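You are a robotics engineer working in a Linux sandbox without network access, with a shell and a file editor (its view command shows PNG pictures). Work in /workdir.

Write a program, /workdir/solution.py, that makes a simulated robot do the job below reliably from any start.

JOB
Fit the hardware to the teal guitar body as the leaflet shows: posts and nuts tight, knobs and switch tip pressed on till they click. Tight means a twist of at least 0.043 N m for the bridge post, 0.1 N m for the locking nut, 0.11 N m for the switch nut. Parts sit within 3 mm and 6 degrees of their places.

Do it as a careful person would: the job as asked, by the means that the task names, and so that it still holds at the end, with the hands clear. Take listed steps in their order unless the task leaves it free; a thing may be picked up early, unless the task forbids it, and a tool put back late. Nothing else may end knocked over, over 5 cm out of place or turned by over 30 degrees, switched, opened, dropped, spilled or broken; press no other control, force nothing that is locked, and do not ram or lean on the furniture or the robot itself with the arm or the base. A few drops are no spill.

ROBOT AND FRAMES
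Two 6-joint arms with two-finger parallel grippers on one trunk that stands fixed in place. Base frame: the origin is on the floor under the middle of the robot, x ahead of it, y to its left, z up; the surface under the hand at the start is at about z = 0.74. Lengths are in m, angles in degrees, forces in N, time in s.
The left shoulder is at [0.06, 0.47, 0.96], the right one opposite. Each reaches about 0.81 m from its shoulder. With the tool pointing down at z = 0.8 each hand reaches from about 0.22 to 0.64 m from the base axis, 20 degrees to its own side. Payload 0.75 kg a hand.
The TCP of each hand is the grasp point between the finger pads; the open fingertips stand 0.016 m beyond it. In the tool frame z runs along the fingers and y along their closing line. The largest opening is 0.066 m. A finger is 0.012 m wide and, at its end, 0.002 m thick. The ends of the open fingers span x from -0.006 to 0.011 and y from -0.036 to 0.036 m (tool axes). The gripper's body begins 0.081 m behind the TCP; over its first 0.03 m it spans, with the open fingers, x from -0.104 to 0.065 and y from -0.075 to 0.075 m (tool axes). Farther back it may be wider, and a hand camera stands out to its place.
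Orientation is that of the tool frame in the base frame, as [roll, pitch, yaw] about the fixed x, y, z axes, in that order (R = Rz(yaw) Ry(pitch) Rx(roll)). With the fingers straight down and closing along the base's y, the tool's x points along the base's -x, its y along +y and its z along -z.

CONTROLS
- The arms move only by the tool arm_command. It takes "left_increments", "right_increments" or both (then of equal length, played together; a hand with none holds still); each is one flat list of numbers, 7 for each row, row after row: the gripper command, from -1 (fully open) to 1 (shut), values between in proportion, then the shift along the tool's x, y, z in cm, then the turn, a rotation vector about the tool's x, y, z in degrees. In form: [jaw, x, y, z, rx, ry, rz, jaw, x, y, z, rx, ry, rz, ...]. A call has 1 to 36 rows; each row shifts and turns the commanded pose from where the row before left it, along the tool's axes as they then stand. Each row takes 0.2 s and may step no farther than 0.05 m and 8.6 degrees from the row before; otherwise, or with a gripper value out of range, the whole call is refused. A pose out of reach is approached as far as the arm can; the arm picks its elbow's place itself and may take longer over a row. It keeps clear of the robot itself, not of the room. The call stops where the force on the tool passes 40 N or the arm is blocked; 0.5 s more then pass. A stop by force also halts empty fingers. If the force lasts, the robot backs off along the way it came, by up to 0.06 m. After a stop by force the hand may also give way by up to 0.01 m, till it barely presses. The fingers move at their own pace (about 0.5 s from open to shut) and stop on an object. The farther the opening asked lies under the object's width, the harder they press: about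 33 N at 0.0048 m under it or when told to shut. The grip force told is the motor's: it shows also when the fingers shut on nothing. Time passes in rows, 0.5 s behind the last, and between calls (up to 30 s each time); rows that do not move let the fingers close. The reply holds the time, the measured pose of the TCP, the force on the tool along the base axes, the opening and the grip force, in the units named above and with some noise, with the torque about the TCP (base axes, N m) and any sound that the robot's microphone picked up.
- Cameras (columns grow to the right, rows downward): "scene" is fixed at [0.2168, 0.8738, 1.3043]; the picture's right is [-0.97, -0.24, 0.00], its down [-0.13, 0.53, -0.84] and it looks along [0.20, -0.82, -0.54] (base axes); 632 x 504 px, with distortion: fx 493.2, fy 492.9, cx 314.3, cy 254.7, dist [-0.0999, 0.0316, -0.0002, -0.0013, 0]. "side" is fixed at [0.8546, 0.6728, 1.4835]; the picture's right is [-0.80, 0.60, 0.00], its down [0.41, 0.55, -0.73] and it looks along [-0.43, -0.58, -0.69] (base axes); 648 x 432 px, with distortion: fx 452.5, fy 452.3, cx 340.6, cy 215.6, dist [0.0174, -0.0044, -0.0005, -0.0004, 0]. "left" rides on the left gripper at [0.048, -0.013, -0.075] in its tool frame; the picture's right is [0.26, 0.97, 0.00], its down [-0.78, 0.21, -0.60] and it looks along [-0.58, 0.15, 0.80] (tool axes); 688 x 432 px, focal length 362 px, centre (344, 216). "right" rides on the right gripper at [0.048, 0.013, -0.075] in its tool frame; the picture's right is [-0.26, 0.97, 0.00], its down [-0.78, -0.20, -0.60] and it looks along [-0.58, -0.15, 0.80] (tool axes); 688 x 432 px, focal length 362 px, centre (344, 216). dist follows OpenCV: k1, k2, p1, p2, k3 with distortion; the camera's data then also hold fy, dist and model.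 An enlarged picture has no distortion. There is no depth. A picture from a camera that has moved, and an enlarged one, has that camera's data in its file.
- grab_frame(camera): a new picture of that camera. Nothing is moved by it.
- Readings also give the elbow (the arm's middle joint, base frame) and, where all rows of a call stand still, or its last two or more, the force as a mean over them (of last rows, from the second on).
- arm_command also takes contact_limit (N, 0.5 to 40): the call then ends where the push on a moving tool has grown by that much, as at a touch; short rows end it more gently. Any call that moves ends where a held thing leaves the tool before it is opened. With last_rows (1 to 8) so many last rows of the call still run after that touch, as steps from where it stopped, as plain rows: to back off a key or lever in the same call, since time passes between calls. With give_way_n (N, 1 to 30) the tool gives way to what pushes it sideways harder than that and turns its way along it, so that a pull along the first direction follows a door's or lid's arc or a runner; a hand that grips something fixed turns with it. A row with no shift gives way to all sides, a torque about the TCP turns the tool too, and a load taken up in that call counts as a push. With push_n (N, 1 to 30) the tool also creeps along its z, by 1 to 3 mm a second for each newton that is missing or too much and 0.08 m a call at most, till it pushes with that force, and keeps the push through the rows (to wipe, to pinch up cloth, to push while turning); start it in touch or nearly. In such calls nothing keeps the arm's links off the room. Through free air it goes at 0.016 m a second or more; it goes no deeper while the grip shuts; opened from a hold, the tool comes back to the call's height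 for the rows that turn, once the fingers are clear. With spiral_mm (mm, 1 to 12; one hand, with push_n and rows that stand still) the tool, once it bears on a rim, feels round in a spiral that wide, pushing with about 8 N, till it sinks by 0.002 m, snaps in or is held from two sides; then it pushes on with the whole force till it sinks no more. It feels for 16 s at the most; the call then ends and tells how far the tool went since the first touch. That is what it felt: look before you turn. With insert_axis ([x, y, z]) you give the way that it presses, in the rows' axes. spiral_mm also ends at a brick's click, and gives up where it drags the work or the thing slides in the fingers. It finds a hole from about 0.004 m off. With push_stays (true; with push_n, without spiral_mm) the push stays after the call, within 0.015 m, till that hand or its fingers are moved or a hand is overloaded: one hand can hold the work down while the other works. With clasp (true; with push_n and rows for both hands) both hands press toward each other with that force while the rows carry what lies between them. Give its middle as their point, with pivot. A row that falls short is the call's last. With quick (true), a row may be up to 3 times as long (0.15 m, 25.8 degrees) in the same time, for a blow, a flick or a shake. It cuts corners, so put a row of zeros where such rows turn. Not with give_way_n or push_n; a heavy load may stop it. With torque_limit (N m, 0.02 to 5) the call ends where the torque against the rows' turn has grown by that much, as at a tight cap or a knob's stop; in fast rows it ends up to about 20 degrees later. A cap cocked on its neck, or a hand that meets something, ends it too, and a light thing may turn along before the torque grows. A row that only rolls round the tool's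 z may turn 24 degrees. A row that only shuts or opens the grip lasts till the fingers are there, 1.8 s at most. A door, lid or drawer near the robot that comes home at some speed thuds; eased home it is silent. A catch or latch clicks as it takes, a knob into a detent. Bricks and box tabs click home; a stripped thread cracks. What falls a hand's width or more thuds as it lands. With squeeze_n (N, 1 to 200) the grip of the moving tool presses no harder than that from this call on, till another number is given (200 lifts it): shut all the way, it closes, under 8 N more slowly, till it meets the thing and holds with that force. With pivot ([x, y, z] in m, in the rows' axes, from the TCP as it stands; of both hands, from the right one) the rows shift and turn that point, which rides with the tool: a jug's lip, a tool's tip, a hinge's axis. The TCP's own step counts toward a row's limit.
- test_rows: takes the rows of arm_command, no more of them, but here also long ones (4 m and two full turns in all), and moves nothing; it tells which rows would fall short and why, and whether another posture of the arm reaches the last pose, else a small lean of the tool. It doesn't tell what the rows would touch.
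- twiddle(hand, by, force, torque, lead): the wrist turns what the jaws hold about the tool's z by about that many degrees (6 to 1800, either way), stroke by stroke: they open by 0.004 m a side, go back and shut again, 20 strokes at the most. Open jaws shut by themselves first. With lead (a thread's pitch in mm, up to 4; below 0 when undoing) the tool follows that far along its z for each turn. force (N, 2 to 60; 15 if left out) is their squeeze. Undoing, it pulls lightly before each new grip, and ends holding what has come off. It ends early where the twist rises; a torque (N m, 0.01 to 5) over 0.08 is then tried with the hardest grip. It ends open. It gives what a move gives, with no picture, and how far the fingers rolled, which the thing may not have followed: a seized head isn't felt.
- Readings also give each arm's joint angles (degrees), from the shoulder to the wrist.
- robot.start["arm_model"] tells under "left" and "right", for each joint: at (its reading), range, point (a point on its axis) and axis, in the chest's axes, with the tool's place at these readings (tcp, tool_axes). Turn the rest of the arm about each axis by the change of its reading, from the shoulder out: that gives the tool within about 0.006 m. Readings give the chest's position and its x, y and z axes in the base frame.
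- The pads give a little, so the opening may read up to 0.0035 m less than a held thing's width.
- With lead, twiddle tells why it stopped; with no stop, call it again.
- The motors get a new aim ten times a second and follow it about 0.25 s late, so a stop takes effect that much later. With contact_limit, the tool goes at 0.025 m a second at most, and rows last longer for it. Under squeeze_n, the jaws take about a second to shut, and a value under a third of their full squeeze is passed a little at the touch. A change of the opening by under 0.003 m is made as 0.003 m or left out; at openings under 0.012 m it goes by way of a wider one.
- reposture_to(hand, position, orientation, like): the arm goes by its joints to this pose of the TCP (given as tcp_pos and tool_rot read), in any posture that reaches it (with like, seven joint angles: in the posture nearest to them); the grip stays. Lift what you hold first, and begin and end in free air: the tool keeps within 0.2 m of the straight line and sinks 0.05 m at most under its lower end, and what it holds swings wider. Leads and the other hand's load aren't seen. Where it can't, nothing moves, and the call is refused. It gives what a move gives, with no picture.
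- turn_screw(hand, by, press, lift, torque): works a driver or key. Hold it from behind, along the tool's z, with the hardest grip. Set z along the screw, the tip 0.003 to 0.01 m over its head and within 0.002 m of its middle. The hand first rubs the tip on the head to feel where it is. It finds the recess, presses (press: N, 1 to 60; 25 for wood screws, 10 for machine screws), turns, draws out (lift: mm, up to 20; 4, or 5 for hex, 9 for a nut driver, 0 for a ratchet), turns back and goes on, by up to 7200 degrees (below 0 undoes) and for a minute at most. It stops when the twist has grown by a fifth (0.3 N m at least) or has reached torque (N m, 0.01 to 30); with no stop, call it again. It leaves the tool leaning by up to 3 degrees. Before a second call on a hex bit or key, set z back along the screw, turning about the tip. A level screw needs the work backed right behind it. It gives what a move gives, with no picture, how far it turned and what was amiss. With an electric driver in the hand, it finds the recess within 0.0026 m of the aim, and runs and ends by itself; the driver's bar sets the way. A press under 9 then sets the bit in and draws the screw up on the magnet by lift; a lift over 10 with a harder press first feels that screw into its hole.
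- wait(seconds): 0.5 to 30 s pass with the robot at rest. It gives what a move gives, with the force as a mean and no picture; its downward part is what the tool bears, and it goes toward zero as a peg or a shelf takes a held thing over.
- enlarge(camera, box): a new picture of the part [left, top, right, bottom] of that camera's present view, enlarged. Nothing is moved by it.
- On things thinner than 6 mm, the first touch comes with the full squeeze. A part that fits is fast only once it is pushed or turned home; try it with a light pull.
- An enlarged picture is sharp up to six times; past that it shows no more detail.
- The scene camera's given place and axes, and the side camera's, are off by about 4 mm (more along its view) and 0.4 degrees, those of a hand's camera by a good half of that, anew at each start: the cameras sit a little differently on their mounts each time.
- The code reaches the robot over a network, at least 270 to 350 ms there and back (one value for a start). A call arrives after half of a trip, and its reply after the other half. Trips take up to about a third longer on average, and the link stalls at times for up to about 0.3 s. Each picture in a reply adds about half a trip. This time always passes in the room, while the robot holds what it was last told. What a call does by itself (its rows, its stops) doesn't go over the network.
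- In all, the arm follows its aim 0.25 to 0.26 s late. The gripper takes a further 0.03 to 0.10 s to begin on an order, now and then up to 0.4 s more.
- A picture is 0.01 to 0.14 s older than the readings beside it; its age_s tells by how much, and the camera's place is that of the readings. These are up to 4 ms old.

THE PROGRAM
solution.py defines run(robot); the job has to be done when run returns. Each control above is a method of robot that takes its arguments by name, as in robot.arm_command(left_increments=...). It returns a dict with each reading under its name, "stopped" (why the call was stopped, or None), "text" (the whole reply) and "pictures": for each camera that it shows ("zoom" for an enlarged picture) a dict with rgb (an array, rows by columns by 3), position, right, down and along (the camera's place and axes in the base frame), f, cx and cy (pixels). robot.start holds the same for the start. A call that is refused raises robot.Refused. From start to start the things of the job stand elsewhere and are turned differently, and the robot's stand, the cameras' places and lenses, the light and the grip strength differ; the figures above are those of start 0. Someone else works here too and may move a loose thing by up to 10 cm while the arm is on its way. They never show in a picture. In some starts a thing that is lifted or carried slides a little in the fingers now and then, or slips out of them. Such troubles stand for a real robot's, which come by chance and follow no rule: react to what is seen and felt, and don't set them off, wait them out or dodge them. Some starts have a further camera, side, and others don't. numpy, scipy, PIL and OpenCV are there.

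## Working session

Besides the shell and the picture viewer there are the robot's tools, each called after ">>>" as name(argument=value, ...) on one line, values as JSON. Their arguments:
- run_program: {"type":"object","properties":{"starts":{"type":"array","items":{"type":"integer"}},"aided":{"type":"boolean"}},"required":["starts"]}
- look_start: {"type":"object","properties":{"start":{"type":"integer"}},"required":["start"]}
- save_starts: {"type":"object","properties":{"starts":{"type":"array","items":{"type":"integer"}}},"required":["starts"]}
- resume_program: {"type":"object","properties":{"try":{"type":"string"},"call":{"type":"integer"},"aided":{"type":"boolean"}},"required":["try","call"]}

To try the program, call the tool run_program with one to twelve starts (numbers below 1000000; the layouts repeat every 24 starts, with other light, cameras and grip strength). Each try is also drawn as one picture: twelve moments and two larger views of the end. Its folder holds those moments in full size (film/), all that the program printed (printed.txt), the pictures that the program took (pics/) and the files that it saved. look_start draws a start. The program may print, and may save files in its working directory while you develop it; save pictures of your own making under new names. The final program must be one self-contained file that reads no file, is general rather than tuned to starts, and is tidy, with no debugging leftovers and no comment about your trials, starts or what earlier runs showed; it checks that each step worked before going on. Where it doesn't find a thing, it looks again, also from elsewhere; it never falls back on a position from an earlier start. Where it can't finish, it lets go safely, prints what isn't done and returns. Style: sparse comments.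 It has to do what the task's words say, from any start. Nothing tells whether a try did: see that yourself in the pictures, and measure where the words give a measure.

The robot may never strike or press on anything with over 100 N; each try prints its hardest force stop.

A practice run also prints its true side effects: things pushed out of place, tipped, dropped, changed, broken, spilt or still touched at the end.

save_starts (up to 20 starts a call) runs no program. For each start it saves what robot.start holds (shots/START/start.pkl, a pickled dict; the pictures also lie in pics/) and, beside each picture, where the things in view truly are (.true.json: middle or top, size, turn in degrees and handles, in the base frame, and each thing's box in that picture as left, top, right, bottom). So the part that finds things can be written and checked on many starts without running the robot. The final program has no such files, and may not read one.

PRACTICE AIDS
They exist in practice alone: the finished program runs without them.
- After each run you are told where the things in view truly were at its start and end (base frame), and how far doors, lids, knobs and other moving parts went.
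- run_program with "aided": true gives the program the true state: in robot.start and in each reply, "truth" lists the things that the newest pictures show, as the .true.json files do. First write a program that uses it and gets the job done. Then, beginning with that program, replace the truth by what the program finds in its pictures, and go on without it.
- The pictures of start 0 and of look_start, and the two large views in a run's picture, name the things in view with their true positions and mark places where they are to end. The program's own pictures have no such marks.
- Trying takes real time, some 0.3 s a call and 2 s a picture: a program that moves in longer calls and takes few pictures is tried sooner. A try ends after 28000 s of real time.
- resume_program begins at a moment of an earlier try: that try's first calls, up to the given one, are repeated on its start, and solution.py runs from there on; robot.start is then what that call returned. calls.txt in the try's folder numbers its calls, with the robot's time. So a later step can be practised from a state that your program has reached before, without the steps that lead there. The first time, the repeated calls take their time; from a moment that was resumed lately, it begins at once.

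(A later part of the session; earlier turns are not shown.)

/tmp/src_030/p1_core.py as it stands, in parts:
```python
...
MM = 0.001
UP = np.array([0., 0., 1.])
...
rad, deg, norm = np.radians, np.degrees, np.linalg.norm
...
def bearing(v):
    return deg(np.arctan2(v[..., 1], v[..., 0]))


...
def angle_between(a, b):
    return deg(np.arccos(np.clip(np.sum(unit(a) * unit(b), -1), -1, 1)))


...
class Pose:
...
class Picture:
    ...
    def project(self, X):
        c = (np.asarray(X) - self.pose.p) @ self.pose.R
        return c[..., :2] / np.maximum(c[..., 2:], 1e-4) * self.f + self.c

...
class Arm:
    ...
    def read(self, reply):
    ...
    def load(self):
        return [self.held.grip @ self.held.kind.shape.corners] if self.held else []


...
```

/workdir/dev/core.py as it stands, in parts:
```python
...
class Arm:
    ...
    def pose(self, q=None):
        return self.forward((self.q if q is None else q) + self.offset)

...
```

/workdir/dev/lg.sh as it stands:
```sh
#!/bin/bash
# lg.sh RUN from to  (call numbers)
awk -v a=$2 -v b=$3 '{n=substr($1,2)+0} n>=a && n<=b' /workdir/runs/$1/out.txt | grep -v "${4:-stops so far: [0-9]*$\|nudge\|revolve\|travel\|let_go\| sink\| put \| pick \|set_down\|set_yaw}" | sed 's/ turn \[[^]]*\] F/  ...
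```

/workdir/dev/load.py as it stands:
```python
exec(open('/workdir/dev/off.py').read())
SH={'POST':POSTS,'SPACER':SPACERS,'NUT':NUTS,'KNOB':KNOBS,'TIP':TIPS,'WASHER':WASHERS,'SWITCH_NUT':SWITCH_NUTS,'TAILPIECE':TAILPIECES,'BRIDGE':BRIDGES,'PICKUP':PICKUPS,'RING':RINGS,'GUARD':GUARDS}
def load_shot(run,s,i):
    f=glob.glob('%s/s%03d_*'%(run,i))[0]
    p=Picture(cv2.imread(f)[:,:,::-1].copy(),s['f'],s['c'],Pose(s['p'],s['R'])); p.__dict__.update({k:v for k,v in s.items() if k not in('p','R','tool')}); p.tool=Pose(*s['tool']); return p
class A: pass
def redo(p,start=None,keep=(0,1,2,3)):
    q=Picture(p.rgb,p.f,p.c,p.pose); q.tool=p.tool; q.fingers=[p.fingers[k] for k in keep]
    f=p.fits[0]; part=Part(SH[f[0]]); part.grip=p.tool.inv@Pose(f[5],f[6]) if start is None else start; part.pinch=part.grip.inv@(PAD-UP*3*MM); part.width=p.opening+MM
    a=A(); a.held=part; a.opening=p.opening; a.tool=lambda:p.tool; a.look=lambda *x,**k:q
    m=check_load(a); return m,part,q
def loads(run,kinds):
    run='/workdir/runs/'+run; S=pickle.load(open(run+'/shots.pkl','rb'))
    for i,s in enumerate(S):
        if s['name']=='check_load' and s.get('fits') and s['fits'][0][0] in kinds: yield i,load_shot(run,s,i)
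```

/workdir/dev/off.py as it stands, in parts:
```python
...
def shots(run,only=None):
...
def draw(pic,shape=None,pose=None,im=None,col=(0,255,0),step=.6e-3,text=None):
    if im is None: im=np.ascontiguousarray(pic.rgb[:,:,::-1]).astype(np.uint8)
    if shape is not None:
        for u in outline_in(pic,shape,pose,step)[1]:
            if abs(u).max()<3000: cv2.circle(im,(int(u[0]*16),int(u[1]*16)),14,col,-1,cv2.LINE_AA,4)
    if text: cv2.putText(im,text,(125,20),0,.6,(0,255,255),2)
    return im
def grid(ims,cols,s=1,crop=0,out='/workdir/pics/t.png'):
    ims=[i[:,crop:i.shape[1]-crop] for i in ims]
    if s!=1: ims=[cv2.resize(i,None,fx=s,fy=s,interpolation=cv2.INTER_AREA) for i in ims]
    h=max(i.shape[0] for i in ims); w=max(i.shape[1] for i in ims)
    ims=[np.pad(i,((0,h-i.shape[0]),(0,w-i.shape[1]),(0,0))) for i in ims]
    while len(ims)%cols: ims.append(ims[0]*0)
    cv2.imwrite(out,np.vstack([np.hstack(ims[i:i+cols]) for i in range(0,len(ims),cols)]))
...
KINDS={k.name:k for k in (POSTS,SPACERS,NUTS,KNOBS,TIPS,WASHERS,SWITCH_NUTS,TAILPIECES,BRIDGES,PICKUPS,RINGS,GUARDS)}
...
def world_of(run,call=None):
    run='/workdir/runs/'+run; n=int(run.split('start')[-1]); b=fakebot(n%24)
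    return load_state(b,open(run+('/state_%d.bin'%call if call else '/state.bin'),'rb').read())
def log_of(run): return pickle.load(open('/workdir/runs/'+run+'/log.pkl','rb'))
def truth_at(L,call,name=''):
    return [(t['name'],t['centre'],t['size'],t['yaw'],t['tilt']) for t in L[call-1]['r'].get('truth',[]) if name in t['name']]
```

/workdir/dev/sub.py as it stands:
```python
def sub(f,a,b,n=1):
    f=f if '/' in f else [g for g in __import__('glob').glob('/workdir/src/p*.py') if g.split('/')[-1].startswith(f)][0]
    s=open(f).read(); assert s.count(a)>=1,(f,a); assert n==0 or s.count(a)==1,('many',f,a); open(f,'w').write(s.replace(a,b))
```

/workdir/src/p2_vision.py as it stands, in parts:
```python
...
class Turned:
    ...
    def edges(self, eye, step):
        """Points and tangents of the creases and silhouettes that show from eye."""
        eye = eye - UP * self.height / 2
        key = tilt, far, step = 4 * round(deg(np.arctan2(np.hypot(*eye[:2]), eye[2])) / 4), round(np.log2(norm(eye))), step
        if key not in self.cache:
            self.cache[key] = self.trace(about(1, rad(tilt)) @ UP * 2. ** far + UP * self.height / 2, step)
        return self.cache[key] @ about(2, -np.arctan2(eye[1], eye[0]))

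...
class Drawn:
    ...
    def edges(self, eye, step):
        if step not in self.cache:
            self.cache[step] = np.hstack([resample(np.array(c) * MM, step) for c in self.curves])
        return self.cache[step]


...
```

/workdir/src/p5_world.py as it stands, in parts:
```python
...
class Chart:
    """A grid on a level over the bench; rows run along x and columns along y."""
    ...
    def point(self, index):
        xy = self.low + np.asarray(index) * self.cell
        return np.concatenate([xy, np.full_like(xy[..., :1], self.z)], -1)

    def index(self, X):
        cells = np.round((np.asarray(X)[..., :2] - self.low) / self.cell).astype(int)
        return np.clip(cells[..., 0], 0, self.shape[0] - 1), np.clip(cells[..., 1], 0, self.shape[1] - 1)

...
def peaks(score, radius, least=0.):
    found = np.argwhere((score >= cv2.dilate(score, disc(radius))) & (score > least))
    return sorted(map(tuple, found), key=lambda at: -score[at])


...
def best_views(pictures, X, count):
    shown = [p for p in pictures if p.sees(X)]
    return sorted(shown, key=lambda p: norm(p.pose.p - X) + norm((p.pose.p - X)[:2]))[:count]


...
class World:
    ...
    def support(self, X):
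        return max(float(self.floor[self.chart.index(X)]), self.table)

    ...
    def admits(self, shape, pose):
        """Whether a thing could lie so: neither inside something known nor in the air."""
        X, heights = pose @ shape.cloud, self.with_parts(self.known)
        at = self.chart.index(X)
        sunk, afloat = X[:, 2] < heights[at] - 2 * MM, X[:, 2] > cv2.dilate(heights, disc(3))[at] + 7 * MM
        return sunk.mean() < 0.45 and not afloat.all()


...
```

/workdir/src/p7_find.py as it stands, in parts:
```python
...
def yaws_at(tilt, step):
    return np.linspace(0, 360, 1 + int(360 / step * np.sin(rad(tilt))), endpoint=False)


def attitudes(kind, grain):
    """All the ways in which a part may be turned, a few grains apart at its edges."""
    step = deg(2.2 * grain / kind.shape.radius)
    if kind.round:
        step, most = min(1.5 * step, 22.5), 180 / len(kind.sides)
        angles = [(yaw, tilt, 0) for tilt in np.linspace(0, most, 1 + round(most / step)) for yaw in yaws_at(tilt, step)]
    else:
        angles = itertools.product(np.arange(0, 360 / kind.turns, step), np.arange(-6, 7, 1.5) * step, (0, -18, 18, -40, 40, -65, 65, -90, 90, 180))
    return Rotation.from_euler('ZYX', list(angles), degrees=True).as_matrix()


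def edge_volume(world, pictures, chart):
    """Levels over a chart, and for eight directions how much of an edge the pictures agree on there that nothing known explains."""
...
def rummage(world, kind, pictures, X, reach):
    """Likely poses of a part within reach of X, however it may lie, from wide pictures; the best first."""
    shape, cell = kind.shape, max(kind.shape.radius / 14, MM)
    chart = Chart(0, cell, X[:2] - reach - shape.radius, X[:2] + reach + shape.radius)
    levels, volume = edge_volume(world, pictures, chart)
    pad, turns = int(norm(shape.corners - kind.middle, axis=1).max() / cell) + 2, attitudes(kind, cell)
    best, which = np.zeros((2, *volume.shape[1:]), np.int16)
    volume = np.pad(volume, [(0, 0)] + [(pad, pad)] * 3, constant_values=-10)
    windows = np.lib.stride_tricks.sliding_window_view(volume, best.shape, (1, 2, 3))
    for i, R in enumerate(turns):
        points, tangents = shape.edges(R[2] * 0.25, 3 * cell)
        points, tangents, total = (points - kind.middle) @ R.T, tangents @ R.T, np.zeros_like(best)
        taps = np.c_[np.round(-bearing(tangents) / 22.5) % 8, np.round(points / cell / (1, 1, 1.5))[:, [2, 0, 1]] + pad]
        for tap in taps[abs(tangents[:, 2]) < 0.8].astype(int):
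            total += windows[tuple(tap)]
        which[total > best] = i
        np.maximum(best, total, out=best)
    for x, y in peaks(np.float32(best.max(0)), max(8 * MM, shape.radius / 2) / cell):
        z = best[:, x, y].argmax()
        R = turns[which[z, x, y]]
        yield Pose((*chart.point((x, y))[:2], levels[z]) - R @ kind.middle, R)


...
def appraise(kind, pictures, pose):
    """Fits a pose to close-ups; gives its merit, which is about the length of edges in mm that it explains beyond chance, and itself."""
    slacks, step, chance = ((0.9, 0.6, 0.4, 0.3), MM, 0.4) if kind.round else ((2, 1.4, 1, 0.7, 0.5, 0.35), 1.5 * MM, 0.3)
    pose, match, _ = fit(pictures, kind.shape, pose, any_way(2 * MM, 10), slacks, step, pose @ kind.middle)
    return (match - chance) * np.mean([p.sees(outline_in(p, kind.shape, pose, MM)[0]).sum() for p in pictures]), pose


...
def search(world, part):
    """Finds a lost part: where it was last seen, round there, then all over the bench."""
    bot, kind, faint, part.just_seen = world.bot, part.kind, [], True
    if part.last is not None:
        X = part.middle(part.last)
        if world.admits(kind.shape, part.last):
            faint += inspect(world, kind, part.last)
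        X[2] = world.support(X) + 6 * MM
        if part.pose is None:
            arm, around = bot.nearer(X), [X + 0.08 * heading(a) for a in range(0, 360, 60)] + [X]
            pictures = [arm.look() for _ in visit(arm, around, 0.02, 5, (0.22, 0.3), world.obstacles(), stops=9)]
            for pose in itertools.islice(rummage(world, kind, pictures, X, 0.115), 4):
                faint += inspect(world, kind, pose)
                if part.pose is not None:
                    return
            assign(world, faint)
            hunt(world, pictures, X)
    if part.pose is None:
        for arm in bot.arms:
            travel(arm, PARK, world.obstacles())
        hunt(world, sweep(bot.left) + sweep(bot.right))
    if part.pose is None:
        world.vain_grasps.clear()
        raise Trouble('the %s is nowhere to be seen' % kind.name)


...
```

```bash
cd /workdir; cat > /tmp/a.py <<'E'
exec(open('/workdir/dev/load.py').read())
ims=[]
for run,name,c0,c1 in (('030_start4','tailpiece',664,690),('030_start9','bridge',627,650),('030_start9','bridge',687,712),('030_start9','tailpiece',1028,1051),('030_start9','bridge',1322,1347)):
    L=log_of(run); T=[t for c in range(c0,c1) for t in truth_at(L,c,name) if t[0]==name]
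    print(run,name,T[-1] if T else None)
    S=pickle.load(open('/workdir/runs/'+run+'/shots.pkl','rb'))
    if not T: continue
    X=np.array(T[-1][1]); idx=[i for i,s in enumerate(S) if c0<=s.get('call',-1)<=c1] if 'call' in S[0] else None
    if idx is None: print(S[0].keys()); break
    P=[load_shot('/workdir/runs/'+run,S[i],i) for i in idx if S[i]['name']=='search']
    print(idx)
    for p in best_views(P,X,3):
        u,v=p.project(X).astype(int); im=np.pad(draw(p),((110,110),(110,110),(0,0)))[v:v+220,u:u+220]; ims.append(cv2.resize(np.uint8(255*(im/255)**.7),None,fx=1.3,fy=1.3))
if ims: grid(ims,6,.85)
E
OMP_NUM_THREADS=1 python /tmp/a.py; cat /tmp/v.py | head -30
```

```text
030_start4 tailpiece ('tailpiece', [0.399, 0.058, 0.805], [0.018, 0.101, 0.015], -107.0, 8)
[183, 184, 185, 186, 187, 188, 189, 190, 191, 192, 193]
030_start9 bridge ('bridge', [0.464, 0.058, 0.797], [0.014, 0.087, 0.012], 29.0, 90)
[157, 158, 159, 160, 161, 162, 163, 164, 165, 166, 167]
030_start9 bridge ('bridge', [0.51, 0.203, 0.797], [0.014, 0.087, 0.012], 142.0, 90)
[178, 179, 180, 181, 182, 183, 184, 185, 186, 187, 188, 189]
030_start9 tailpiece ('tailpiece', [0.458, 0.146, 0.799], [0.018, 0.101, 0.015], 118.0, 90)
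[318, 319, 320, 321, 322, 323, 324, 325, 326, 327, 328]
030_start9 bridge ('bridge', [0.489, 0.099, 0.797], [0.014, 0.087, 0.012], -92.0, 90)
[443, 444, 445, 446, 447, 448, 449, 450, 451, 452, 453, 454]
exec(open('/workdir/dev/off.py').read())
CASES=[('029_start30',696,TAILPIECES,(713,750),(0.438,-0.239,0.750)),('029_start44',600,TAILPIECES,(692,720),(0.475,0.029,0.799)),
 ('029_start26',1210,WASHERS,(1222,1262),(0.406,0.038,0.796)),('029_start25',1318,SWITCH_NUTS,(1375,1412),(.573,-.1245,.800)),('029_start29',1631,KNOBS,(1631,1720),(0.335,0.413,0.753))]
def case(i):
    run,call,kind,cs,X=CASES[i]; w=world_of(run,call); X=np.array(X)
    P=[p for p in shots('/workdir/runs/'+run,['search']) if cs[0]<=p.call<=cs[1]]
    if kind is not KNOBS: [p for p in w.parts if p.kind is kind][0].pose=None
    else: [p for p in w.parts if p.kind is kind and not p.fitted][0].pose=None
    return w,kind,P,X
def tell(kind,pose,X): return '%s tilt %.0f yaw %.0f'%((pose@kind.middle-X)/MM,angle_between(pose.axis,UP),bearing(pose.axis if kind.round else pose.R[:,0]))
if __name__=='__main__':
  for i in map(int,sys.argv[1:]):
    w,kind,P,X=case(i); print(CASES[i][0],kind.name,len(P),sum(p.sees(X) for p in P))
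    P=[p for p in P if norm(p.pose.p-X)<.45]; t=time.time()
    out=list(itertools.islice(rummage(w,kind,P,X+(.02,-.02,0),.11),4)); print('  %.1fs'%(time.time()-t))
    C=[p for p in shots('/workdir/runs/'+CASES[i][0],['examine','confirm']) if p.call>CASES[i][3][0]]
    for pose in out:
        mid=pose@kind.middle; V=[p for p in C if abs(p.project(mid)-(344,216)).max()<130][:3]; close=len(V)
        if close<2: V=best_views(P,mid,5)
        t=time.time(); F=scrutinise(kind,V,pose)
        print('  ',tell(kind,pose,X),'close',close,'%.1fs'%(time.time()-t),*['| %.0f %s %s'%(m,tell(kind,q,X),w.admits(kind.shape,q)) for m,q in F[:2]])
```

View /workdir/pics/t.png

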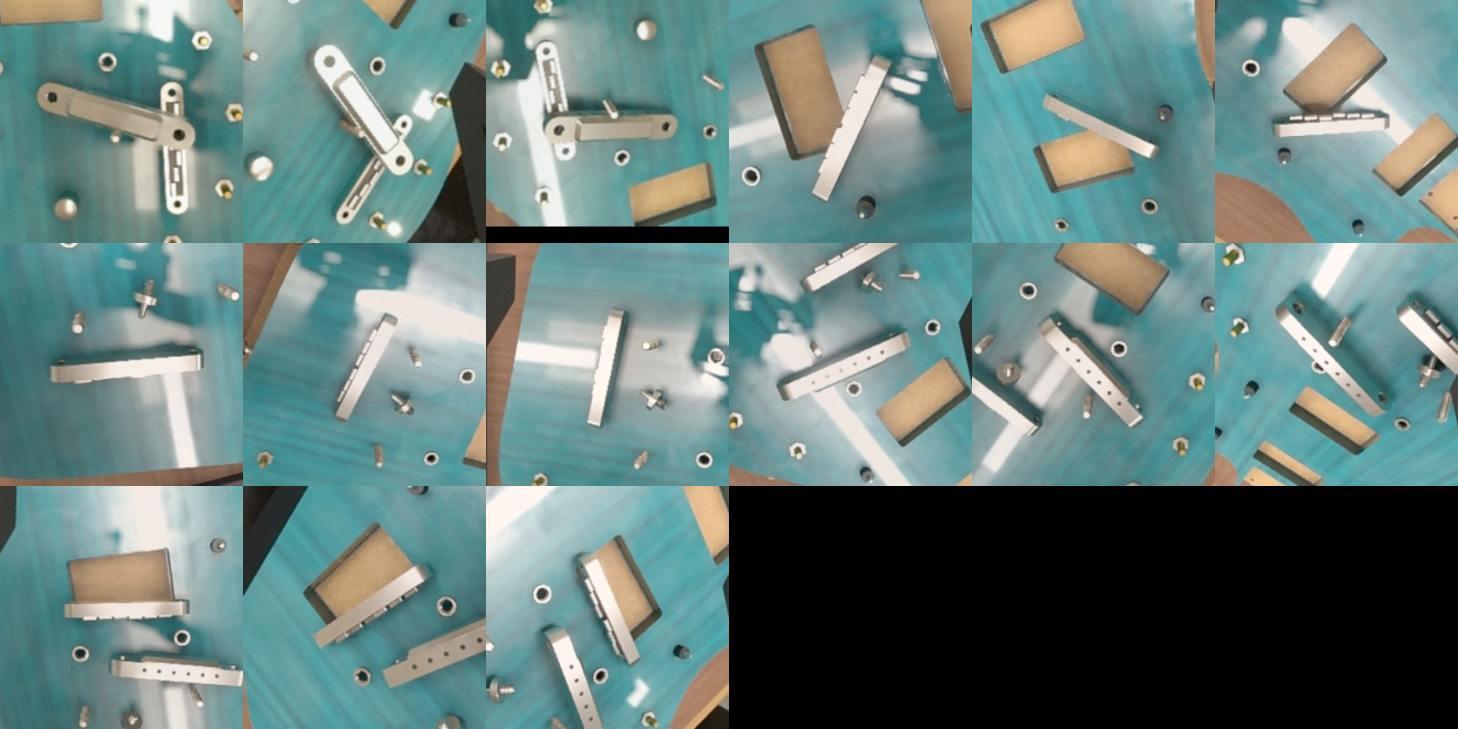

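```bash
cd /workdir; cat > /tmp/w.py <<'E'
exec(open('/workdir/dev/load.py').read())
import re
def cases():
  for run in ('030_start4','030_start9','030_start7','030_start16'):
    txt=open('/workdir/runs/'+run+'/out.txt').read(); S=pickle.load(open('/workdir/runs/'+run+'/shots.pkl','rb')); L=None
    states=sorted(int(re.findall(r'state_(\d+)',f)[0]) for f in glob.glob('/workdir/runs/'+run+'/state_*.bin'))
    for c,name,pos in re.findall(r'\[(\d+) \d+s\] DROPPED ([a-z ]+) P\[([^\]]*)\]',txt):
        c=int(c); kind=KINDS[name]
        idx=[i for i,s in enumerate(S) if c<s['call']<c+34 and s['name']=='search']
        if len(idx)<6: continue
        L=L or log_of(run); X0=np.array(pos.split(),float)*MM
        T={tuple(t[1]):t for k in range(c+3,c+30) for t in truth_at(L,k) if t[0].startswith(name.split()[-1]) or t[0].startswith(name)}
        T=[t for t in T.values() if abs(np.sort(t[2])[-1]-2*kind.shape.radius)<0.012 or kind.round]
        if not T: continue
        t=min(T,key=lambda t:norm(np.array(t[1])-X0))
        if norm((t[1]-X0)[:2])>.13: continue
        yield run,max([s for s in states if s<c],default=None),kind,idx[:9],X0,np.array(t[1]),t[3],t[4]
def prep(c):
    run,st,kind,idx,X0,X,yaw,tilt=c; w=world_of(run,st); S=pickle.load(open('/workdir/runs/'+run+'/shots.pkl','rb'))
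    own=[p for p in w.parts if p.kind is kind]
    for p in own: p.pose=None
    for a in w.bot.arms: a.held=None
    X0=X0.copy(); X0[2]=w.support(X0)+6*MM
    return w,[load_shot('/workdir/runs/'+run,S[i],i) for i in idx],X0
def job(k):
    c=CS[k]; run,st,kind,idx,_,X,yaw,tilt=c; w,P,X0=prep(c); t=time.time()
    out=list(itertools.islice(rummage(w,kind,P,X0,.115),8))
    ok=[norm((p@kind.middle-X)[:2])<(.008 if kind.round else .012) and (kind.round or abs((bearing(p.R[:,0])-yaw-90+90)%180-90)<7 or abs((bearing(p.R[:,0])-yaw+90)%180-90)<7) for p in out]
    r=ok.index(True) if any(ok) else -1
    return '%s %4d %-13s tilt %3d rank %2d %s %.0fs'%(run[-2:],idx[0],kind.name,tilt,r,'' if r<0 else 'tilt %.0f dz %.0f'%(angle_between(out[r].axis,UP),(out[r]@kind.middle-X)[2]/MM),time.time()-t)
CS=list(cases())
if __name__=='__main__':
    import multiprocessing as mp
    sel=[k for k,c in enumerate(CS) if len(sys.argv)<2 or (sys.argv[1]=='flat')==(not c[2].round)]
    for s in mp.Pool(2).map(job,sel): print(s)
E
OMP_NUM_THREADS=1 python /tmp/w.py
```

```text
multiprocessing.pool.RemoteTraceback: 
"""
Traceback (most recent call last):
  File "/tmp/w.py", line 26, in job
    c=CS[k]; run,st,kind,idx,_,X,yaw,tilt=c; w,P,X0=prep(c); t=time.time()
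                                                    ~~~~^^^
  File "/tmp/w.py", line 19, in prep
    run,st,kind,idx,X0,X,yaw,tilt=c; w=world_of(run,st); S=pickle.load(open('/workdir/runs/'+run+'/shots.pkl','rb'))
                                       ~~~~~~~~^^^^^^^^
  File "<string>", line 109, in world_of
FileNotFoundError: [Errno 2] No such file or directory: '/workdir/runs/030_start4/state.bin'
"""

The above exception was the direct cause of the following exception:

Traceback (most recent call last):
  File "/tmp/w.py", line 35, in <module>
    for s in mp.Pool(2).map(job,sel): print(s)
             ~~~~~~~~~~~~~~^^^^^^^^^
FileNotFoundError: [Errno 2] No such file or directory: '/workdir/runs/030_start4/state.bin'
```

```bash
cd /workdir; for n in 4 7 9 16; do cp states/$n.bin runs/030_start$n/state.bin; done; OMP_NUM_THREADS=1 python /tmp/w.py
```

```text
t4    2 locking nut   tilt   0 rank  0 tilt 22 dz -0 19s
t4   15 locking nut   tilt   0 rank  0 tilt 0 dz -0 18s
t4   96 bridge        tilt   0 rank -1  10s
t4  120 bridge        tilt  90 rank -1  8s
t4  154 tailpiece     tilt   0 rank -1  6s
t4  183 tailpiece     tilt   8 rank -1  7s
t4  327 switch washer tilt   0 rank  0 tilt 13 dz 1 18s
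t9   30 switch washer tilt  14 rank  0 tilt 13 dz -0 18s
t9   43 switch washer tilt  13 rank  0 tilt 13 dz -0 17s
t9   69 bridge post   tilt  90 rank -1  17s
t9  106 bridge post   tilt   0 rank  0 tilt 158 dz -1 15s
t9  157 bridge        tilt  90 rank -1  5s
t9  245 tailpiece     tilt  19 rank -1  7s
t9  318 tailpiece     tilt  90 rank -1  7s
t9  443 bridge        tilt  90 rank  3 tilt 66 dz -1 7s
t7    9 bridge post   tilt 125 rank  5 tilt 45 dz 3 18s
t7   44 bridge post   tilt 125 rank -1  13s
t7   81 pickup ring   tilt   0 rank  0 tilt 18 dz 1 3s
t7   92 pickup ring   tilt   0 rank  0 tilt 18 dz 7 3s
t7  145 switch washer tilt   0 rank  0 tilt 13 dz 1 15s
t7  256 tailpiece     tilt  13 rank  1 tilt 14 dz -2 4s
t7  272 tailpiece     tilt   8 rank  3 tilt 47 dz 1 4s
t7  300 pickup        tilt   0 rank -1  10s
t7  394 finger guard  tilt   0 rank  0 tilt 18 dz 6 3s
16    6 bridge post   tilt  54 rank -1  12s
16   40 bridge post   tilt   0 rank  0 tilt 158 dz -1 17s
16   93 tailpiece     tilt   7 rank  0 tilt 47 dz 0 6s
16  118 tailpiece     tilt   0 rank -1  6s
16  250 finger guard  tilt   0 rank  1 tilt 18 dz 6 3s
16  267 finger guard  tilt   0 rank  0 tilt 18 dz -3 3s
16  333 bridge        tilt   0 rank -1  7s
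16  358 bridge        tilt   0 rank -1  8s
```

```bash
cd /workdir; cat > /tmp/x.py <<'E'
exec(open('/tmp/w.py').read().split("if __name__")[0])
import os
DIV=float(os.environ.get('DIV',14)); POW=float(os.environ.get('POW',0.5)); PITCHES=eval(os.environ.get('PITCHES','np.arange(-6,7,1.5)')); TAP=float(os.environ.get('TAP',3)); ROLLS=eval(os.environ.get('ROLLS','(0, -18, 18, -40, 40, -65, 65, -90, 90, 180)'))
def attitudes(kind, grain):
    step = deg(2.2 * grain / kind.shape.radius)
    if kind.round:
        step, most = min(1.5 * step, 22.5), 180 / len(kind.sides)
        angles = [(yaw, tilt, 0) for tilt in np.linspace(0, most, 1 + round(most / step)) for yaw in yaws_at(tilt, step)]
    else:
        angles = itertools.product(np.arange(0, 360 / kind.turns, step), np.array(PITCHES) * step, ROLLS)
    return Rotation.from_euler('ZYX', list(angles), degrees=True).as_matrix()
def rummage(world, kind, pictures, X, reach):
    shape, cell = kind.shape, max(kind.shape.radius / DIV, MM)
    chart = Chart(0, cell, X[:2] - reach - shape.radius, X[:2] + reach + shape.radius)
    levels, volume = edge_volume(world, pictures, chart)
    pad, turns = int(norm(shape.corners - kind.middle, axis=1).max() / cell) + 2, attitudes(kind, cell)
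    best, which = np.zeros((2, *volume.shape[1:]), np.int16)
    volume = np.pad(volume, [(0, 0)] + [(pad, pad)] * 3, constant_values=-10)
    windows = np.lib.stride_tricks.sliding_window_view(volume, best.shape, (1, 2, 3))
    for i, R in enumerate(turns):
        points, tangents = shape.edges(R[2] * 0.25, TAP * cell)
        points, tangents, total = (points - kind.middle) @ R.T, tangents @ R.T, np.zeros_like(best)
        taps = np.c_[np.round(-bearing(tangents) / 22.5) % 8, np.round(points / cell / (1, 1, 1.5))[:, [2, 0, 1]] + pad]
        taps = taps[abs(tangents[:, 2]) < 0.8].astype(int)
        if os.environ.get('UNIQ'): taps = taps[np.unique(np.c_[taps[:, 0] // 2, taps[:, 2:] // (int(os.environ['UNIQ']))], axis=0, return_index=True)[1]]
        for tap in taps:
            total += windows[tuple(tap)]
        total = np.int16(total * np.float32(len(taps) ** -POW))
        which[total > best] = i
        np.maximum(best, total, out=best)
    for x, y in peaks(np.float32(best.max(0)), max(8 * MM, shape.radius / 2) / cell):
        z = best[:, x, y].argmax()
        R = turns[which[z, x, y]]
        yield Pose((*chart.point((x, y))[:2], levels[z]) - R @ kind.middle, R)
if __name__=='__main__':
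    import multiprocessing as mp
    sel=[k for k,c in enumerate(CS) if (sys.argv[1]=='flat')==(not c[2].round)]
    R=mp.Pool(2).map(job,sel); print(' '.join('%2s'%s.split('rank')[1].split()[0] for s in R), R[0].split()[-1])
E
export OMP_NUM_THREADS=1; POW=0.5 python /tmp/x.py flat;  POW=0.5 UNIQ=1 python /tmp/x.py flat; POW=0.5 UNIQ=1 DIV=22 PITCHES='(-4,-2,0,2,4)' ROLLS='(0,-25,25,-60,60,-90,90,180)' python /tmp/x.py flat
```

```text
-1 -1  0  1 -1  0 -1  3  0  0  0  1  5  2  0  0  2  3 -1  5 5s
-1 -1  0  0 -1  0 -1  1  0  0  0  2  5  3  0  0 -1 -1 -1 -1 5s
 2 -1  0  0 -1  0 -1  1  0  0  0  0  4  0  0  0  0  0  0  0 33s
```

```bash
cd /workdir; sed -i 's/(kind.round or abs((bearing/(kind.round or tilt>60 or abs((bearing/' /tmp/w.py; export OMP_NUM_THREADS=1; POW=0.5 python /tmp/x.py flat;  POW=0.5 DIV=18 PITCHES='(-4,-2,0,2,4)' ROLLS='(0,-25,25,-60,60,-90,90,180)' python /tmp/x.py flat; POW=0.7 UNIQ=1 DIV=20 PITCHES='(-4,-2,0,2,4)' ROLLS='(0,-25,25,-60,60,-90,90,180)' python /tmp/x.py flat; POW=0.5 python /tmp/x.py round
```

```text
-1  3  0  1  2  0  7  3  0  0  0  1  5  2  0  0  2  3 -1  5 9s
 4  0 -1  0  0  0 -1  1  0  0  0  0  3  1  0  0  2  0  1  0 15s
 4  0  0  0  0  0  0  1  0  0  0  0  1  5  0  0  0  0  0  0 22s
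 1  0  0  0  0 -1  0 -1 -1  0 -1  0 19s
```

```bash
cd /workdir; cat >> /tmp/x.py <<'E'
E
python - <<'E'
s=open('/tmp/x.py').read()
s=s.replace("if __name__=='__main__':\n    import","""rummage0=rummage
def rummage(world,kind,pictures,X,reach):
    found=[appraise(kind,best_views(pictures,pose@kind.middle,5),pose) for pose in itertools.islice(rummage0(world,kind,pictures,X,reach),14) if best_views(pictures,pose@kind.middle,5)]
    return [p for m,p in sorted(found,key=lambda f:-f[0]) if world.admits(kind.shape,p)]
if __name__=='__main__':
    import""")
open('/tmp/y.py','w').write(s)
E
export OMP_NUM_THREADS=1; POW=0.7 UNIQ=1 DIV=20 PITCHES='(-4,-2,0,2,4)' ROLLS='(0,-25,25,-60,60,-90,90,180)' python /tmp/y.py flat; POW=0.7 UNIQ=1 DIV=14 python /tmp/y.py round;  POW=0.7 UNIQ=1 DIV=14 python /tmp/x.py round; POW=0 DIV=14 python /tmp/y.py round
```

```text
 0  0  0  0  0  0  0  0  0  0  0  0 -1  0  0  0  0  0  0  0 18s
 0  0  0  0  0 -1  0  0  0  0 -1  0 18s
 0  0  0  0  0 -1  0  2 -1  0 -1  0 17s
 0  0  0  0  0 -1  0  0  0  0 -1  0 23s
```

```bash
cd /workdir; cat > /tmp/e.py <<'E'
exec(open('/workdir/dev/sub.py').read())
sub('p7',"np.arange(-6, 7, 1.5) * step, (0, -18, 18, -40, 40, -65, 65, -90, 90, 180))","np.arange(-4, 5, 2) * step, (0, -25, 25, -60, 60, -90, 90, 180))")
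sub('p7',"max(kind.shape.radius / 14, MM)","max(kind.shape.radius / 20, MM)")
sub('p7','''        for tap in taps[abs(tangents[:, 2]) < 0.8].astype(int):
            total += windows[tuple(tap)]
        which[total > best] = i
        np.maximum(best, total, out=best)
    for x, y in peaks(np.float32(best.max(0)), max(8 * MM, shape.radius / 2) / cell):
        z = best[:, x, y].argmax()
        R = turns[which[z, x, y]]
        yield Pose((*chart.point((x, y))[:2], levels[z]) - R @ kind.middle, R)
''','''        taps = taps[abs(tangents[:, 2]) < 0.8].astype(int)
        taps = taps[np.unique(taps[:, [0, 2, 3]] // (2, 1, 1), axis=0, return_index=True)[1]]
        for tap in taps:
            total += windows[tuple(tap)]
        total = np.int16(total * np.float32(len(taps) ** -0.7))
        which[total > best] = i
        np.maximum(best, total, out=best)
    for x, y in peaks(np.float32(best.max(0)), max(8 * MM, shape.radius / 2) / cell)[:16]:
        z = best[:, x, y].argmax()
        R, middle = turns[which[z, x, y]], np.r_[chart.point((x, y))[:2], levels[z]]
        if best_views(pictures, middle, 5):
            found.append(appraise(kind, best_views(pictures, middle, 5), Pose(middle - R @ kind.middle, R)))
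    return [pose for _, pose in sorted(found, key=lambda f: -f[0])]
''')
sub('p7',"    levels, volume = edge_volume(world, pictures, chart)\n    pad, turns = int(norm(shape.corners - kind.middle, axis=1).max() / cell) + 2, attitudes(kind, cell)\n",
"    levels, volume = edge_volume(world, pictures, chart)\n    pad, turns, found = int(norm(shape.corners - kind.middle, axis=1).max() / cell) + 2, attitudes(kind, cell), []\n")
sub('p7',"for pose in itertools.islice(rummage(world, kind, pictures, X, 0.115), 4):","for pose in rummage(world, kind, pictures, X, 0.115)[:3]:")
E
python /tmp/e.py; export OMP_NUM_THREADS=1; python /tmp/w.py | awk '{printf "%s | ", $0; if (NR%3==0) print ""}'; X='stops so far: [0-9]*$\|nudge\|revolve\|travel\|let_go\| sink\| put \|set_down\|set_yaw\|home \|bear \|assign 0\|examine'; for a in "7 1040 1288" "4 1280 1462" "16 1290 1475"; do set -- $a; echo "#### $a"; dev/lg.sh 030_start$1 $2 $3 "$X" | sed -n '/DROPPED/,$p' | cut -c1-150 | grep -v "inspect .*()\|recover" | head -24; done
```

```text
t4    2 locking nut   tilt   0 rank  0 tilt 3 dz -0 15s | t4   15 locking nut   tilt   0 rank  0 tilt 1 dz -1 16s | t4   96 bridge        tilt   0 rank  0 tilt 66 dz 4 22s | 
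t4  120 bridge        tilt  90 rank  0 tilt 87 dz -1 19s | t4  154 tailpiece     tilt   0 rank  0 tilt 2 dz 1 17s | t4  183 tailpiece     tilt   8 rank  0 tilt 9 dz -2 18s | 
t4  327 switch washer tilt   0 rank  0 tilt 1 dz 0 30s | t9   30 switch washer tilt  14 rank  0 tilt 14 dz -1 32s | t9   43 switch washer tilt  13 rank  0 tilt 13 dz -1 32s | 
t9   69 bridge post   tilt  90 rank -1  14s | t9  106 bridge post   tilt   0 rank  0 tilt 179 dz -2 16s | t9  157 bridge        tilt  90 rank  0 tilt 89 dz -0 20s | 
t9  245 tailpiece     tilt  19 rank  0 tilt 25 dz 2 19s | t9  318 tailpiece     tilt  90 rank  0 tilt 2 dz 1 20s | t9  443 bridge        tilt  90 rank  0 tilt 75 dz 3 22s | 
t7    9 bridge post   tilt 125 rank  0 tilt 22 dz 2 28s | t7   44 bridge post   tilt 125 rank  2 tilt 139 dz -2 18s | t7   81 pickup ring   tilt   0 rank  0 tilt 180 dz -1 16s | 
t7   92 pickup ring   tilt   0 rank  0 tilt 179 dz -1 16s | t7  145 switch washer tilt   0 rank  0 tilt 1 dz -0 39s | t7  256 tailpiece     tilt  13 rank  0 tilt 12 dz -0 24s | 
t7  272 tailpiece     tilt   8 rank  0 tilt 9 dz -0 23s | t7  300 pickup        tilt   0 rank  2 tilt 163 dz -4 41s | t7  394 finger guard  tilt   0 rank  0 tilt 2 dz 0 14s | 
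16    6 bridge post   tilt  54 rank -1  15s | 16   40 bridge post   tilt   0 rank  0 tilt 9 dz 0 25s | 16   93 tailpiece     tilt   7 rank  0 tilt 6 dz -1 25s | 
16  118 tailpiece     tilt   0 rank  0 tilt 1 dz -1 21s | 16  250 finger guard  tilt   0 rank  0 tilt 1 dz 0 17s | 16  267 finger guard  tilt   0 rank  0 tilt 1 dz 0 16s | 
16  333 bridge        tilt   0 rank  0 tilt 179 dz -2 26s | 16  358 bridge        tilt   0 rank  0 tilt 179 dz -2 29s | #### 7 1040 1288
[1090 2404s] DROPPED pickup P[ 501.2 -157.8 862.6] t31.3 y99.2
[1137 2524s] hunt 0s 
[1214 2667s] hunt 0s 
[1214 2667s] search TROUBLE the pickup is nowhere to be seen
[1255 2793s] hunt 0s 
[1288 2858s] RESULT PICKUPS FAILED 482 
[1288 2858s] ===== GUARDS drop
[1288 2858s] plan_take 0s (right, P[ 638.6 -366.4 753.8] t0.0 y-72.7, P[-3.3 0.5 14.7] t180.0 y-0.0, 0.04317) finger guard
#### 4 1280 1462
[1376 2980s] DROPPED spacer P[444.3 74.7 906.6] t0.9 y59.9
[1462 3204s] RESULT SPACERS FAILED 405 
#### 16 1290 1475
```

```bash
cd /workdir; X='stops so far: [0-9]*$\|nudge\|revolve\|travel\|let_go\| sink\| put \|set_down\|set_yaw\|bear \|assign 0\|examine'; dev/lg.sh 030_start4 1285 1462 "$X" | cut -c1-150 | grep -v "inspect .*()\|recover" | tail -22; echo; dev/lg.sh 030_start16 1300 1475 "$X" | cut -c1-170 | grep -v "inspect .*()\|recover\|home" | tail -28
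```

```text
[1340 2913s] assign 4 top [('spacer', 57), ('spacer', 41)] -> [('spacer', 'P[257.7 178.4 744.1] t0.3 y0.2')]
[1340 2913s] inspect 24s ((56.59, P[257.7 178.4 740.1] t0.3 y0.2, spacer), (41.3, P[257.6 178.5 748. ] t177.7 y-179.0, spacer), (40.28, P[258. 177.8 7
[1340 2913s] search 24s 
[1340 2913s] plan_take 0s (left, P[257.7 178.4 740.1] t0.3 y-54.2, P[ 3.3 0. 18.4] t180.0 y180.0, 0.014) spacer
[1343 2923s] spot 0s (P[258.5 178.2 739. ] t0.3 y-54.1, 0.7391) s413 was P[257.7 178.4 740.1] t0.3 y-54.2
[1347 2930s] home 4s miss [ 0.74 -1.35 0.5 ]
[1350 2934s] check_load 0s 0.7345 s414 grip [-2.49 -0.12 0.13] axis [ 0.01 -0. -1. ] q[ 57. 21. 120. -4. 41. 4.] open 12.5 sq 22
[1350 2934s] pick 21s 
[1350 2934s] plan_place 0s Place(P[316. 128. 789.1] t0.0 y0.0) 
[1352 2938s] aim_by 4s [0. 0. 0.] s414
[1353 2938s] check_load 0s 0.7588 s415 grip [-2.44 -0.14 0.05] axis [ 0.01 -0. -1. ] q[54. 27. 99. -3. 56. -5.] open 12.5 sq 22
[1356 2943s] home 3s miss [0.66 0.38 0.09]
[1362 2951s] spot 0s (P[316.4 126.9 789.1] t0.0 y-60.0, 0.7701) s416 was P[316. 128. 789.1] t0.0 y-60.0
[1362 2951s] plan_take 0s (right, P[316.4 126.9 789.1] t0.0 y30.0, P[-4.7 0. 20. ] t142.5 y180.0, 0.014) spacer
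[1366 2962s] spot 0s (P[317.4 127.1 789.4] t0.0 y30.0, 0.7898) s417 was P[316.4 126.9 789.1] t0.0 y30.0
[1370 2969s] home 4s miss [-0.4 0.95 0.69]
[1373 2973s] check_load 0s 0.8626 s418 grip [5.07 0.37 1.91] axis [-0.6 0. -0.8] q[ 74. 52. 58. -33. 48. 63.] open 13.0 sq 23
[1373 2973s] pick 22s 
[1373 2973s] plan_place 0s Place(P[485.3 64.8 789.1] t0.0 y-0.5) 
[1374 2976s] >> arm_command heard: thud
[1376 2980s] DROPPED spacer P[444.3 74.7 906.6] t0.9 y59.9
[1462 3204s] RESULT SPACERS FAILED 405 

[1386 3019s] check_load 0s 0.5582 s395 grip [-0.72 -0.52 1.77] axis [ 0.14 -0.01 -0.99] q[ 36. 21. 119. -15. 41. -45.] open 44.4 sq 24
[1386 3019s] pick 28s 
[1386 3019s] plan_place 0s 
[1397 3038s] lay_down 18s 
[1404 3049s] assign 7 top [('pickup ring', 371), ('pickup ring', 371)] -> [('pickup ring', 'P[ 358.2 -300.5 744.3] t0.6 y89.6')]
[1404 3049s] inspect 11s ((371.2, P[ 358.1 -300.5 740.2] t0.6 y89.6, pickup ring), (371.1, P[ 358.1 -300.5 740.2] t0.6 y89.6, pickup ring), (371.1, P[ 358.1 -300.5 740.2]
[1404 3049s] search 11s 
[1404 3049s] plan_take 0s (right, P[ 358.1 -300.5 740.3] t0.6 y89.6, P[39.9 -0.3 18.4] t180.0 y90.0, 0.0092) pickup ring
[1407 3062s] spot 0s (P[ 358.6 -300.8 740. ] t0.6 y89.6, 0.674) s399 was P[ 358.1 -300.5 740.3] t0.6 y89.6
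[1418 3078s] check_load 0s 0.6251 s400 grip [ -3.36 -40.01 1.55] axis [ 0. -0. -1.] q[ 37. 22. 116. -5. 40. 38.] open 7.8 sq 24
[1418 3078s] pick 29s 
[1418 3078s] plan_place 0s 
[1429 3097s] lay_down 19s 
[1436 3110s] assign 7 top [('pickup ring', 298), ('pickup ring', 298)] -> [('pickup ring', 'P[ 360. -300.4 744.4] t0.7 y89.8')]
[1436 3110s] inspect 13s ((297.6, P[ 360. -300.4 740.2] t0.7 y89.8, pickup ring), (297.5, P[ 360. -300.4 740.1] t0.7 y89.8, pickup ring), (296.8, P[ 360. -300.4 740.2] t0
[1436 3110s] search 13s 
[1436 3110s] plan_take 0s (right, P[ 360. -300.4 740.4] t0.7 y89.8, P[ 7.2 0. 18. ] t165.0 y180.0, 0.046) pickup ring
[1439 3125s] spot 0s (P[ 360.5 -299.7 739.3] t0.7 y89.5, 0.733) s404 was P[ 360. -300.4 740.4] t0.7 y89.8
[1447 3137s] check_load 0s 0.5999 s405 grip [-2.84 -0.58 1.75] axis [ 0.25 -0. -0.97] q[ 40. 24. 115. -21. 48. -37.] open 44.4 sq 24
[1447 3137s] pick 27s 
[1447 3137s] plan_place 0s 
[1458 3156s] lay_down 19s 
[1466 3179s] assign 7 top [('pickup ring', 368), ('pickup ring', 368)] -> [('pickup ring', 'P[ 359.4 -301.4 744.2] t0.4 y89.4')]
[1466 3179s] inspect 23s ((368.3, P[ 359.4 -301.4 739.5] t0.4 y89.4, pickup ring), (368.3, P[ 359.4 -301.4 739.5] t0.4 y89.4, pickup ring), (367.7, P[ 359.4 -301.4 739.5]
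[1466 3179s] search 23s 
[1466 3179s] plan_take 0s (right, P[ 359.4 -301.4 740.2] t0.4 y89.4, P[ 5.3 0. 18.8] t172.5 y180.0, 0.046) pickup ring
[1469 3199s] spot 0s (P[ 359.9 -300.8 739.3] t0.4 y89.4, 0.7971) s409 was P[ 359.4 -301.4 740.2] t0.4 y89.4
[1475 3209s] RESULT RINGS FAILED 342 
```

```bash
cd /workdir; for n in 35 37 38 39 44 45 46; do grep -A12 -B2 "pick TROUBLE the .* is not where" runs/030_start$n/out.txt | grep "  spot \|assign [1-9]\|TROUBLE" | sed "s/^/$n /; s/  */ /g; s/top .*->//" | cut -c1-160 | grep -B1 -A1 TROUBLE | grep -v "TROUBLE\|^--"; done; grep -B3 "put TROUBLE the .* has shifted" runs/030_start{38,39,46}/out.txt | grep check_load | cut -c10-190 | sed 's/  */ /g'
```

```text
37 [213 353s] spot 0s (P[594.9 430.9 759.9] tilt 90.6 yaw 177.8, 0.004126) s75 was P[595. 430.9 759.9] tilt 90.6 yaw 177.8
37 [436 792s] spot 0s (P[503.7 404.6 760.9] tilt 91.1 yaw 78.0, 0.5059) s115 was P[511.5 399. 759.2] tilt 91.1 yaw 78.5
37 [445 813s] assign 1  [('bridge post', 'P[504.8 411.6 759.1] tilt 91.9 yaw -115.6')]
38 [438 830s] spot 0s (P[608.2 350.1 754.6] tilt 90.1 yaw 154.8, 0.06511) s108 was P[613.1 353.5 757.5] tilt 90.1 yaw 154.3
38 [448 856s] assign 2  [('bridge post', 'P[617.4 339.5 757.5] tilt 89.2 yaw 12.6')]
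44 [211 345s] spot 0s (P[409.3 318.9 756.9] tilt 90.3 yaw -165.7, 0.0006444) s75 was P[409.4 318.7 756.9] tilt 90.3 yaw -165.7
45 [388 694s] spot 0s (P[449.6 336.7 761.6] tilt 89.7 yaw 99.1, 0.3475) s84 was P[457.8 337.9 758.4] tilt 89.7 yaw 100.5
45 [551 1054s] spot 0s (P[519.9 169.1 740.8] tilt 0.7 yaw -57.8, 0.01146) s117 was P[519.5 169. 740.8] tilt 0.7 yaw -57.8
46 [727 1360s] spot 0s (P[259.8 49.1 740.8] tilt 1.2 yaw -162.3, 0.003053) s203 was P[259.5 49.3 740.8] tilt 1.2 yaw -162.3
start38/out.txt-[680 1297s] check_load 0s 0.5248 s133 grip [-3.57 -0.06 3.29] axis [ 0.08 -0. -1. ] q[ 57. 37. 93. 5. 45. -36.] open 17.2 sq 33
start38/out.txt-[1640 3168s] check_load 0s 0.472 s277 grip [ 1.61 -0.11 1.72] axis [-0.09 0. -1. ] q[ 38. 49. 58. -21. 69. -103.] open 8.2 sq 33
start39/out.txt-[925 1696s] check_load 0s 0.6127 s276 grip [ 3.58 -0.73 25.44] axis [-0.9 -0.01 -0.44] q[ 58. 43. 70. -37. 54. 78.] open 16.9 sq 33
start46/out.txt-[1153 2238s] check_load 0s 0.5269 s261 grip [ 0.64 -0.01 5.98] axis [ 0.12 0. -0.99] q[ 50. 41. 72. -10. 61. -127.] open 44.2 sq 33
start46/out.txt-[1217 2344s] check_load 0s 0.3516 s270 grip [ 5.95 -0.63 2.77] axis [-0.53 -0.01 -0.85] q[ 57. 39. 79. -34. 49. 75.] open 44.2 sq 33
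start46/out.txt-[1223 2353s] check_load 0s 0.4941 s272 grip [4.95 0.15 5.6 ] axis [-0.51 0. -0.86] q[ 59. 38. 82. -38. 49. 79.] open 44.2 sq 33
```

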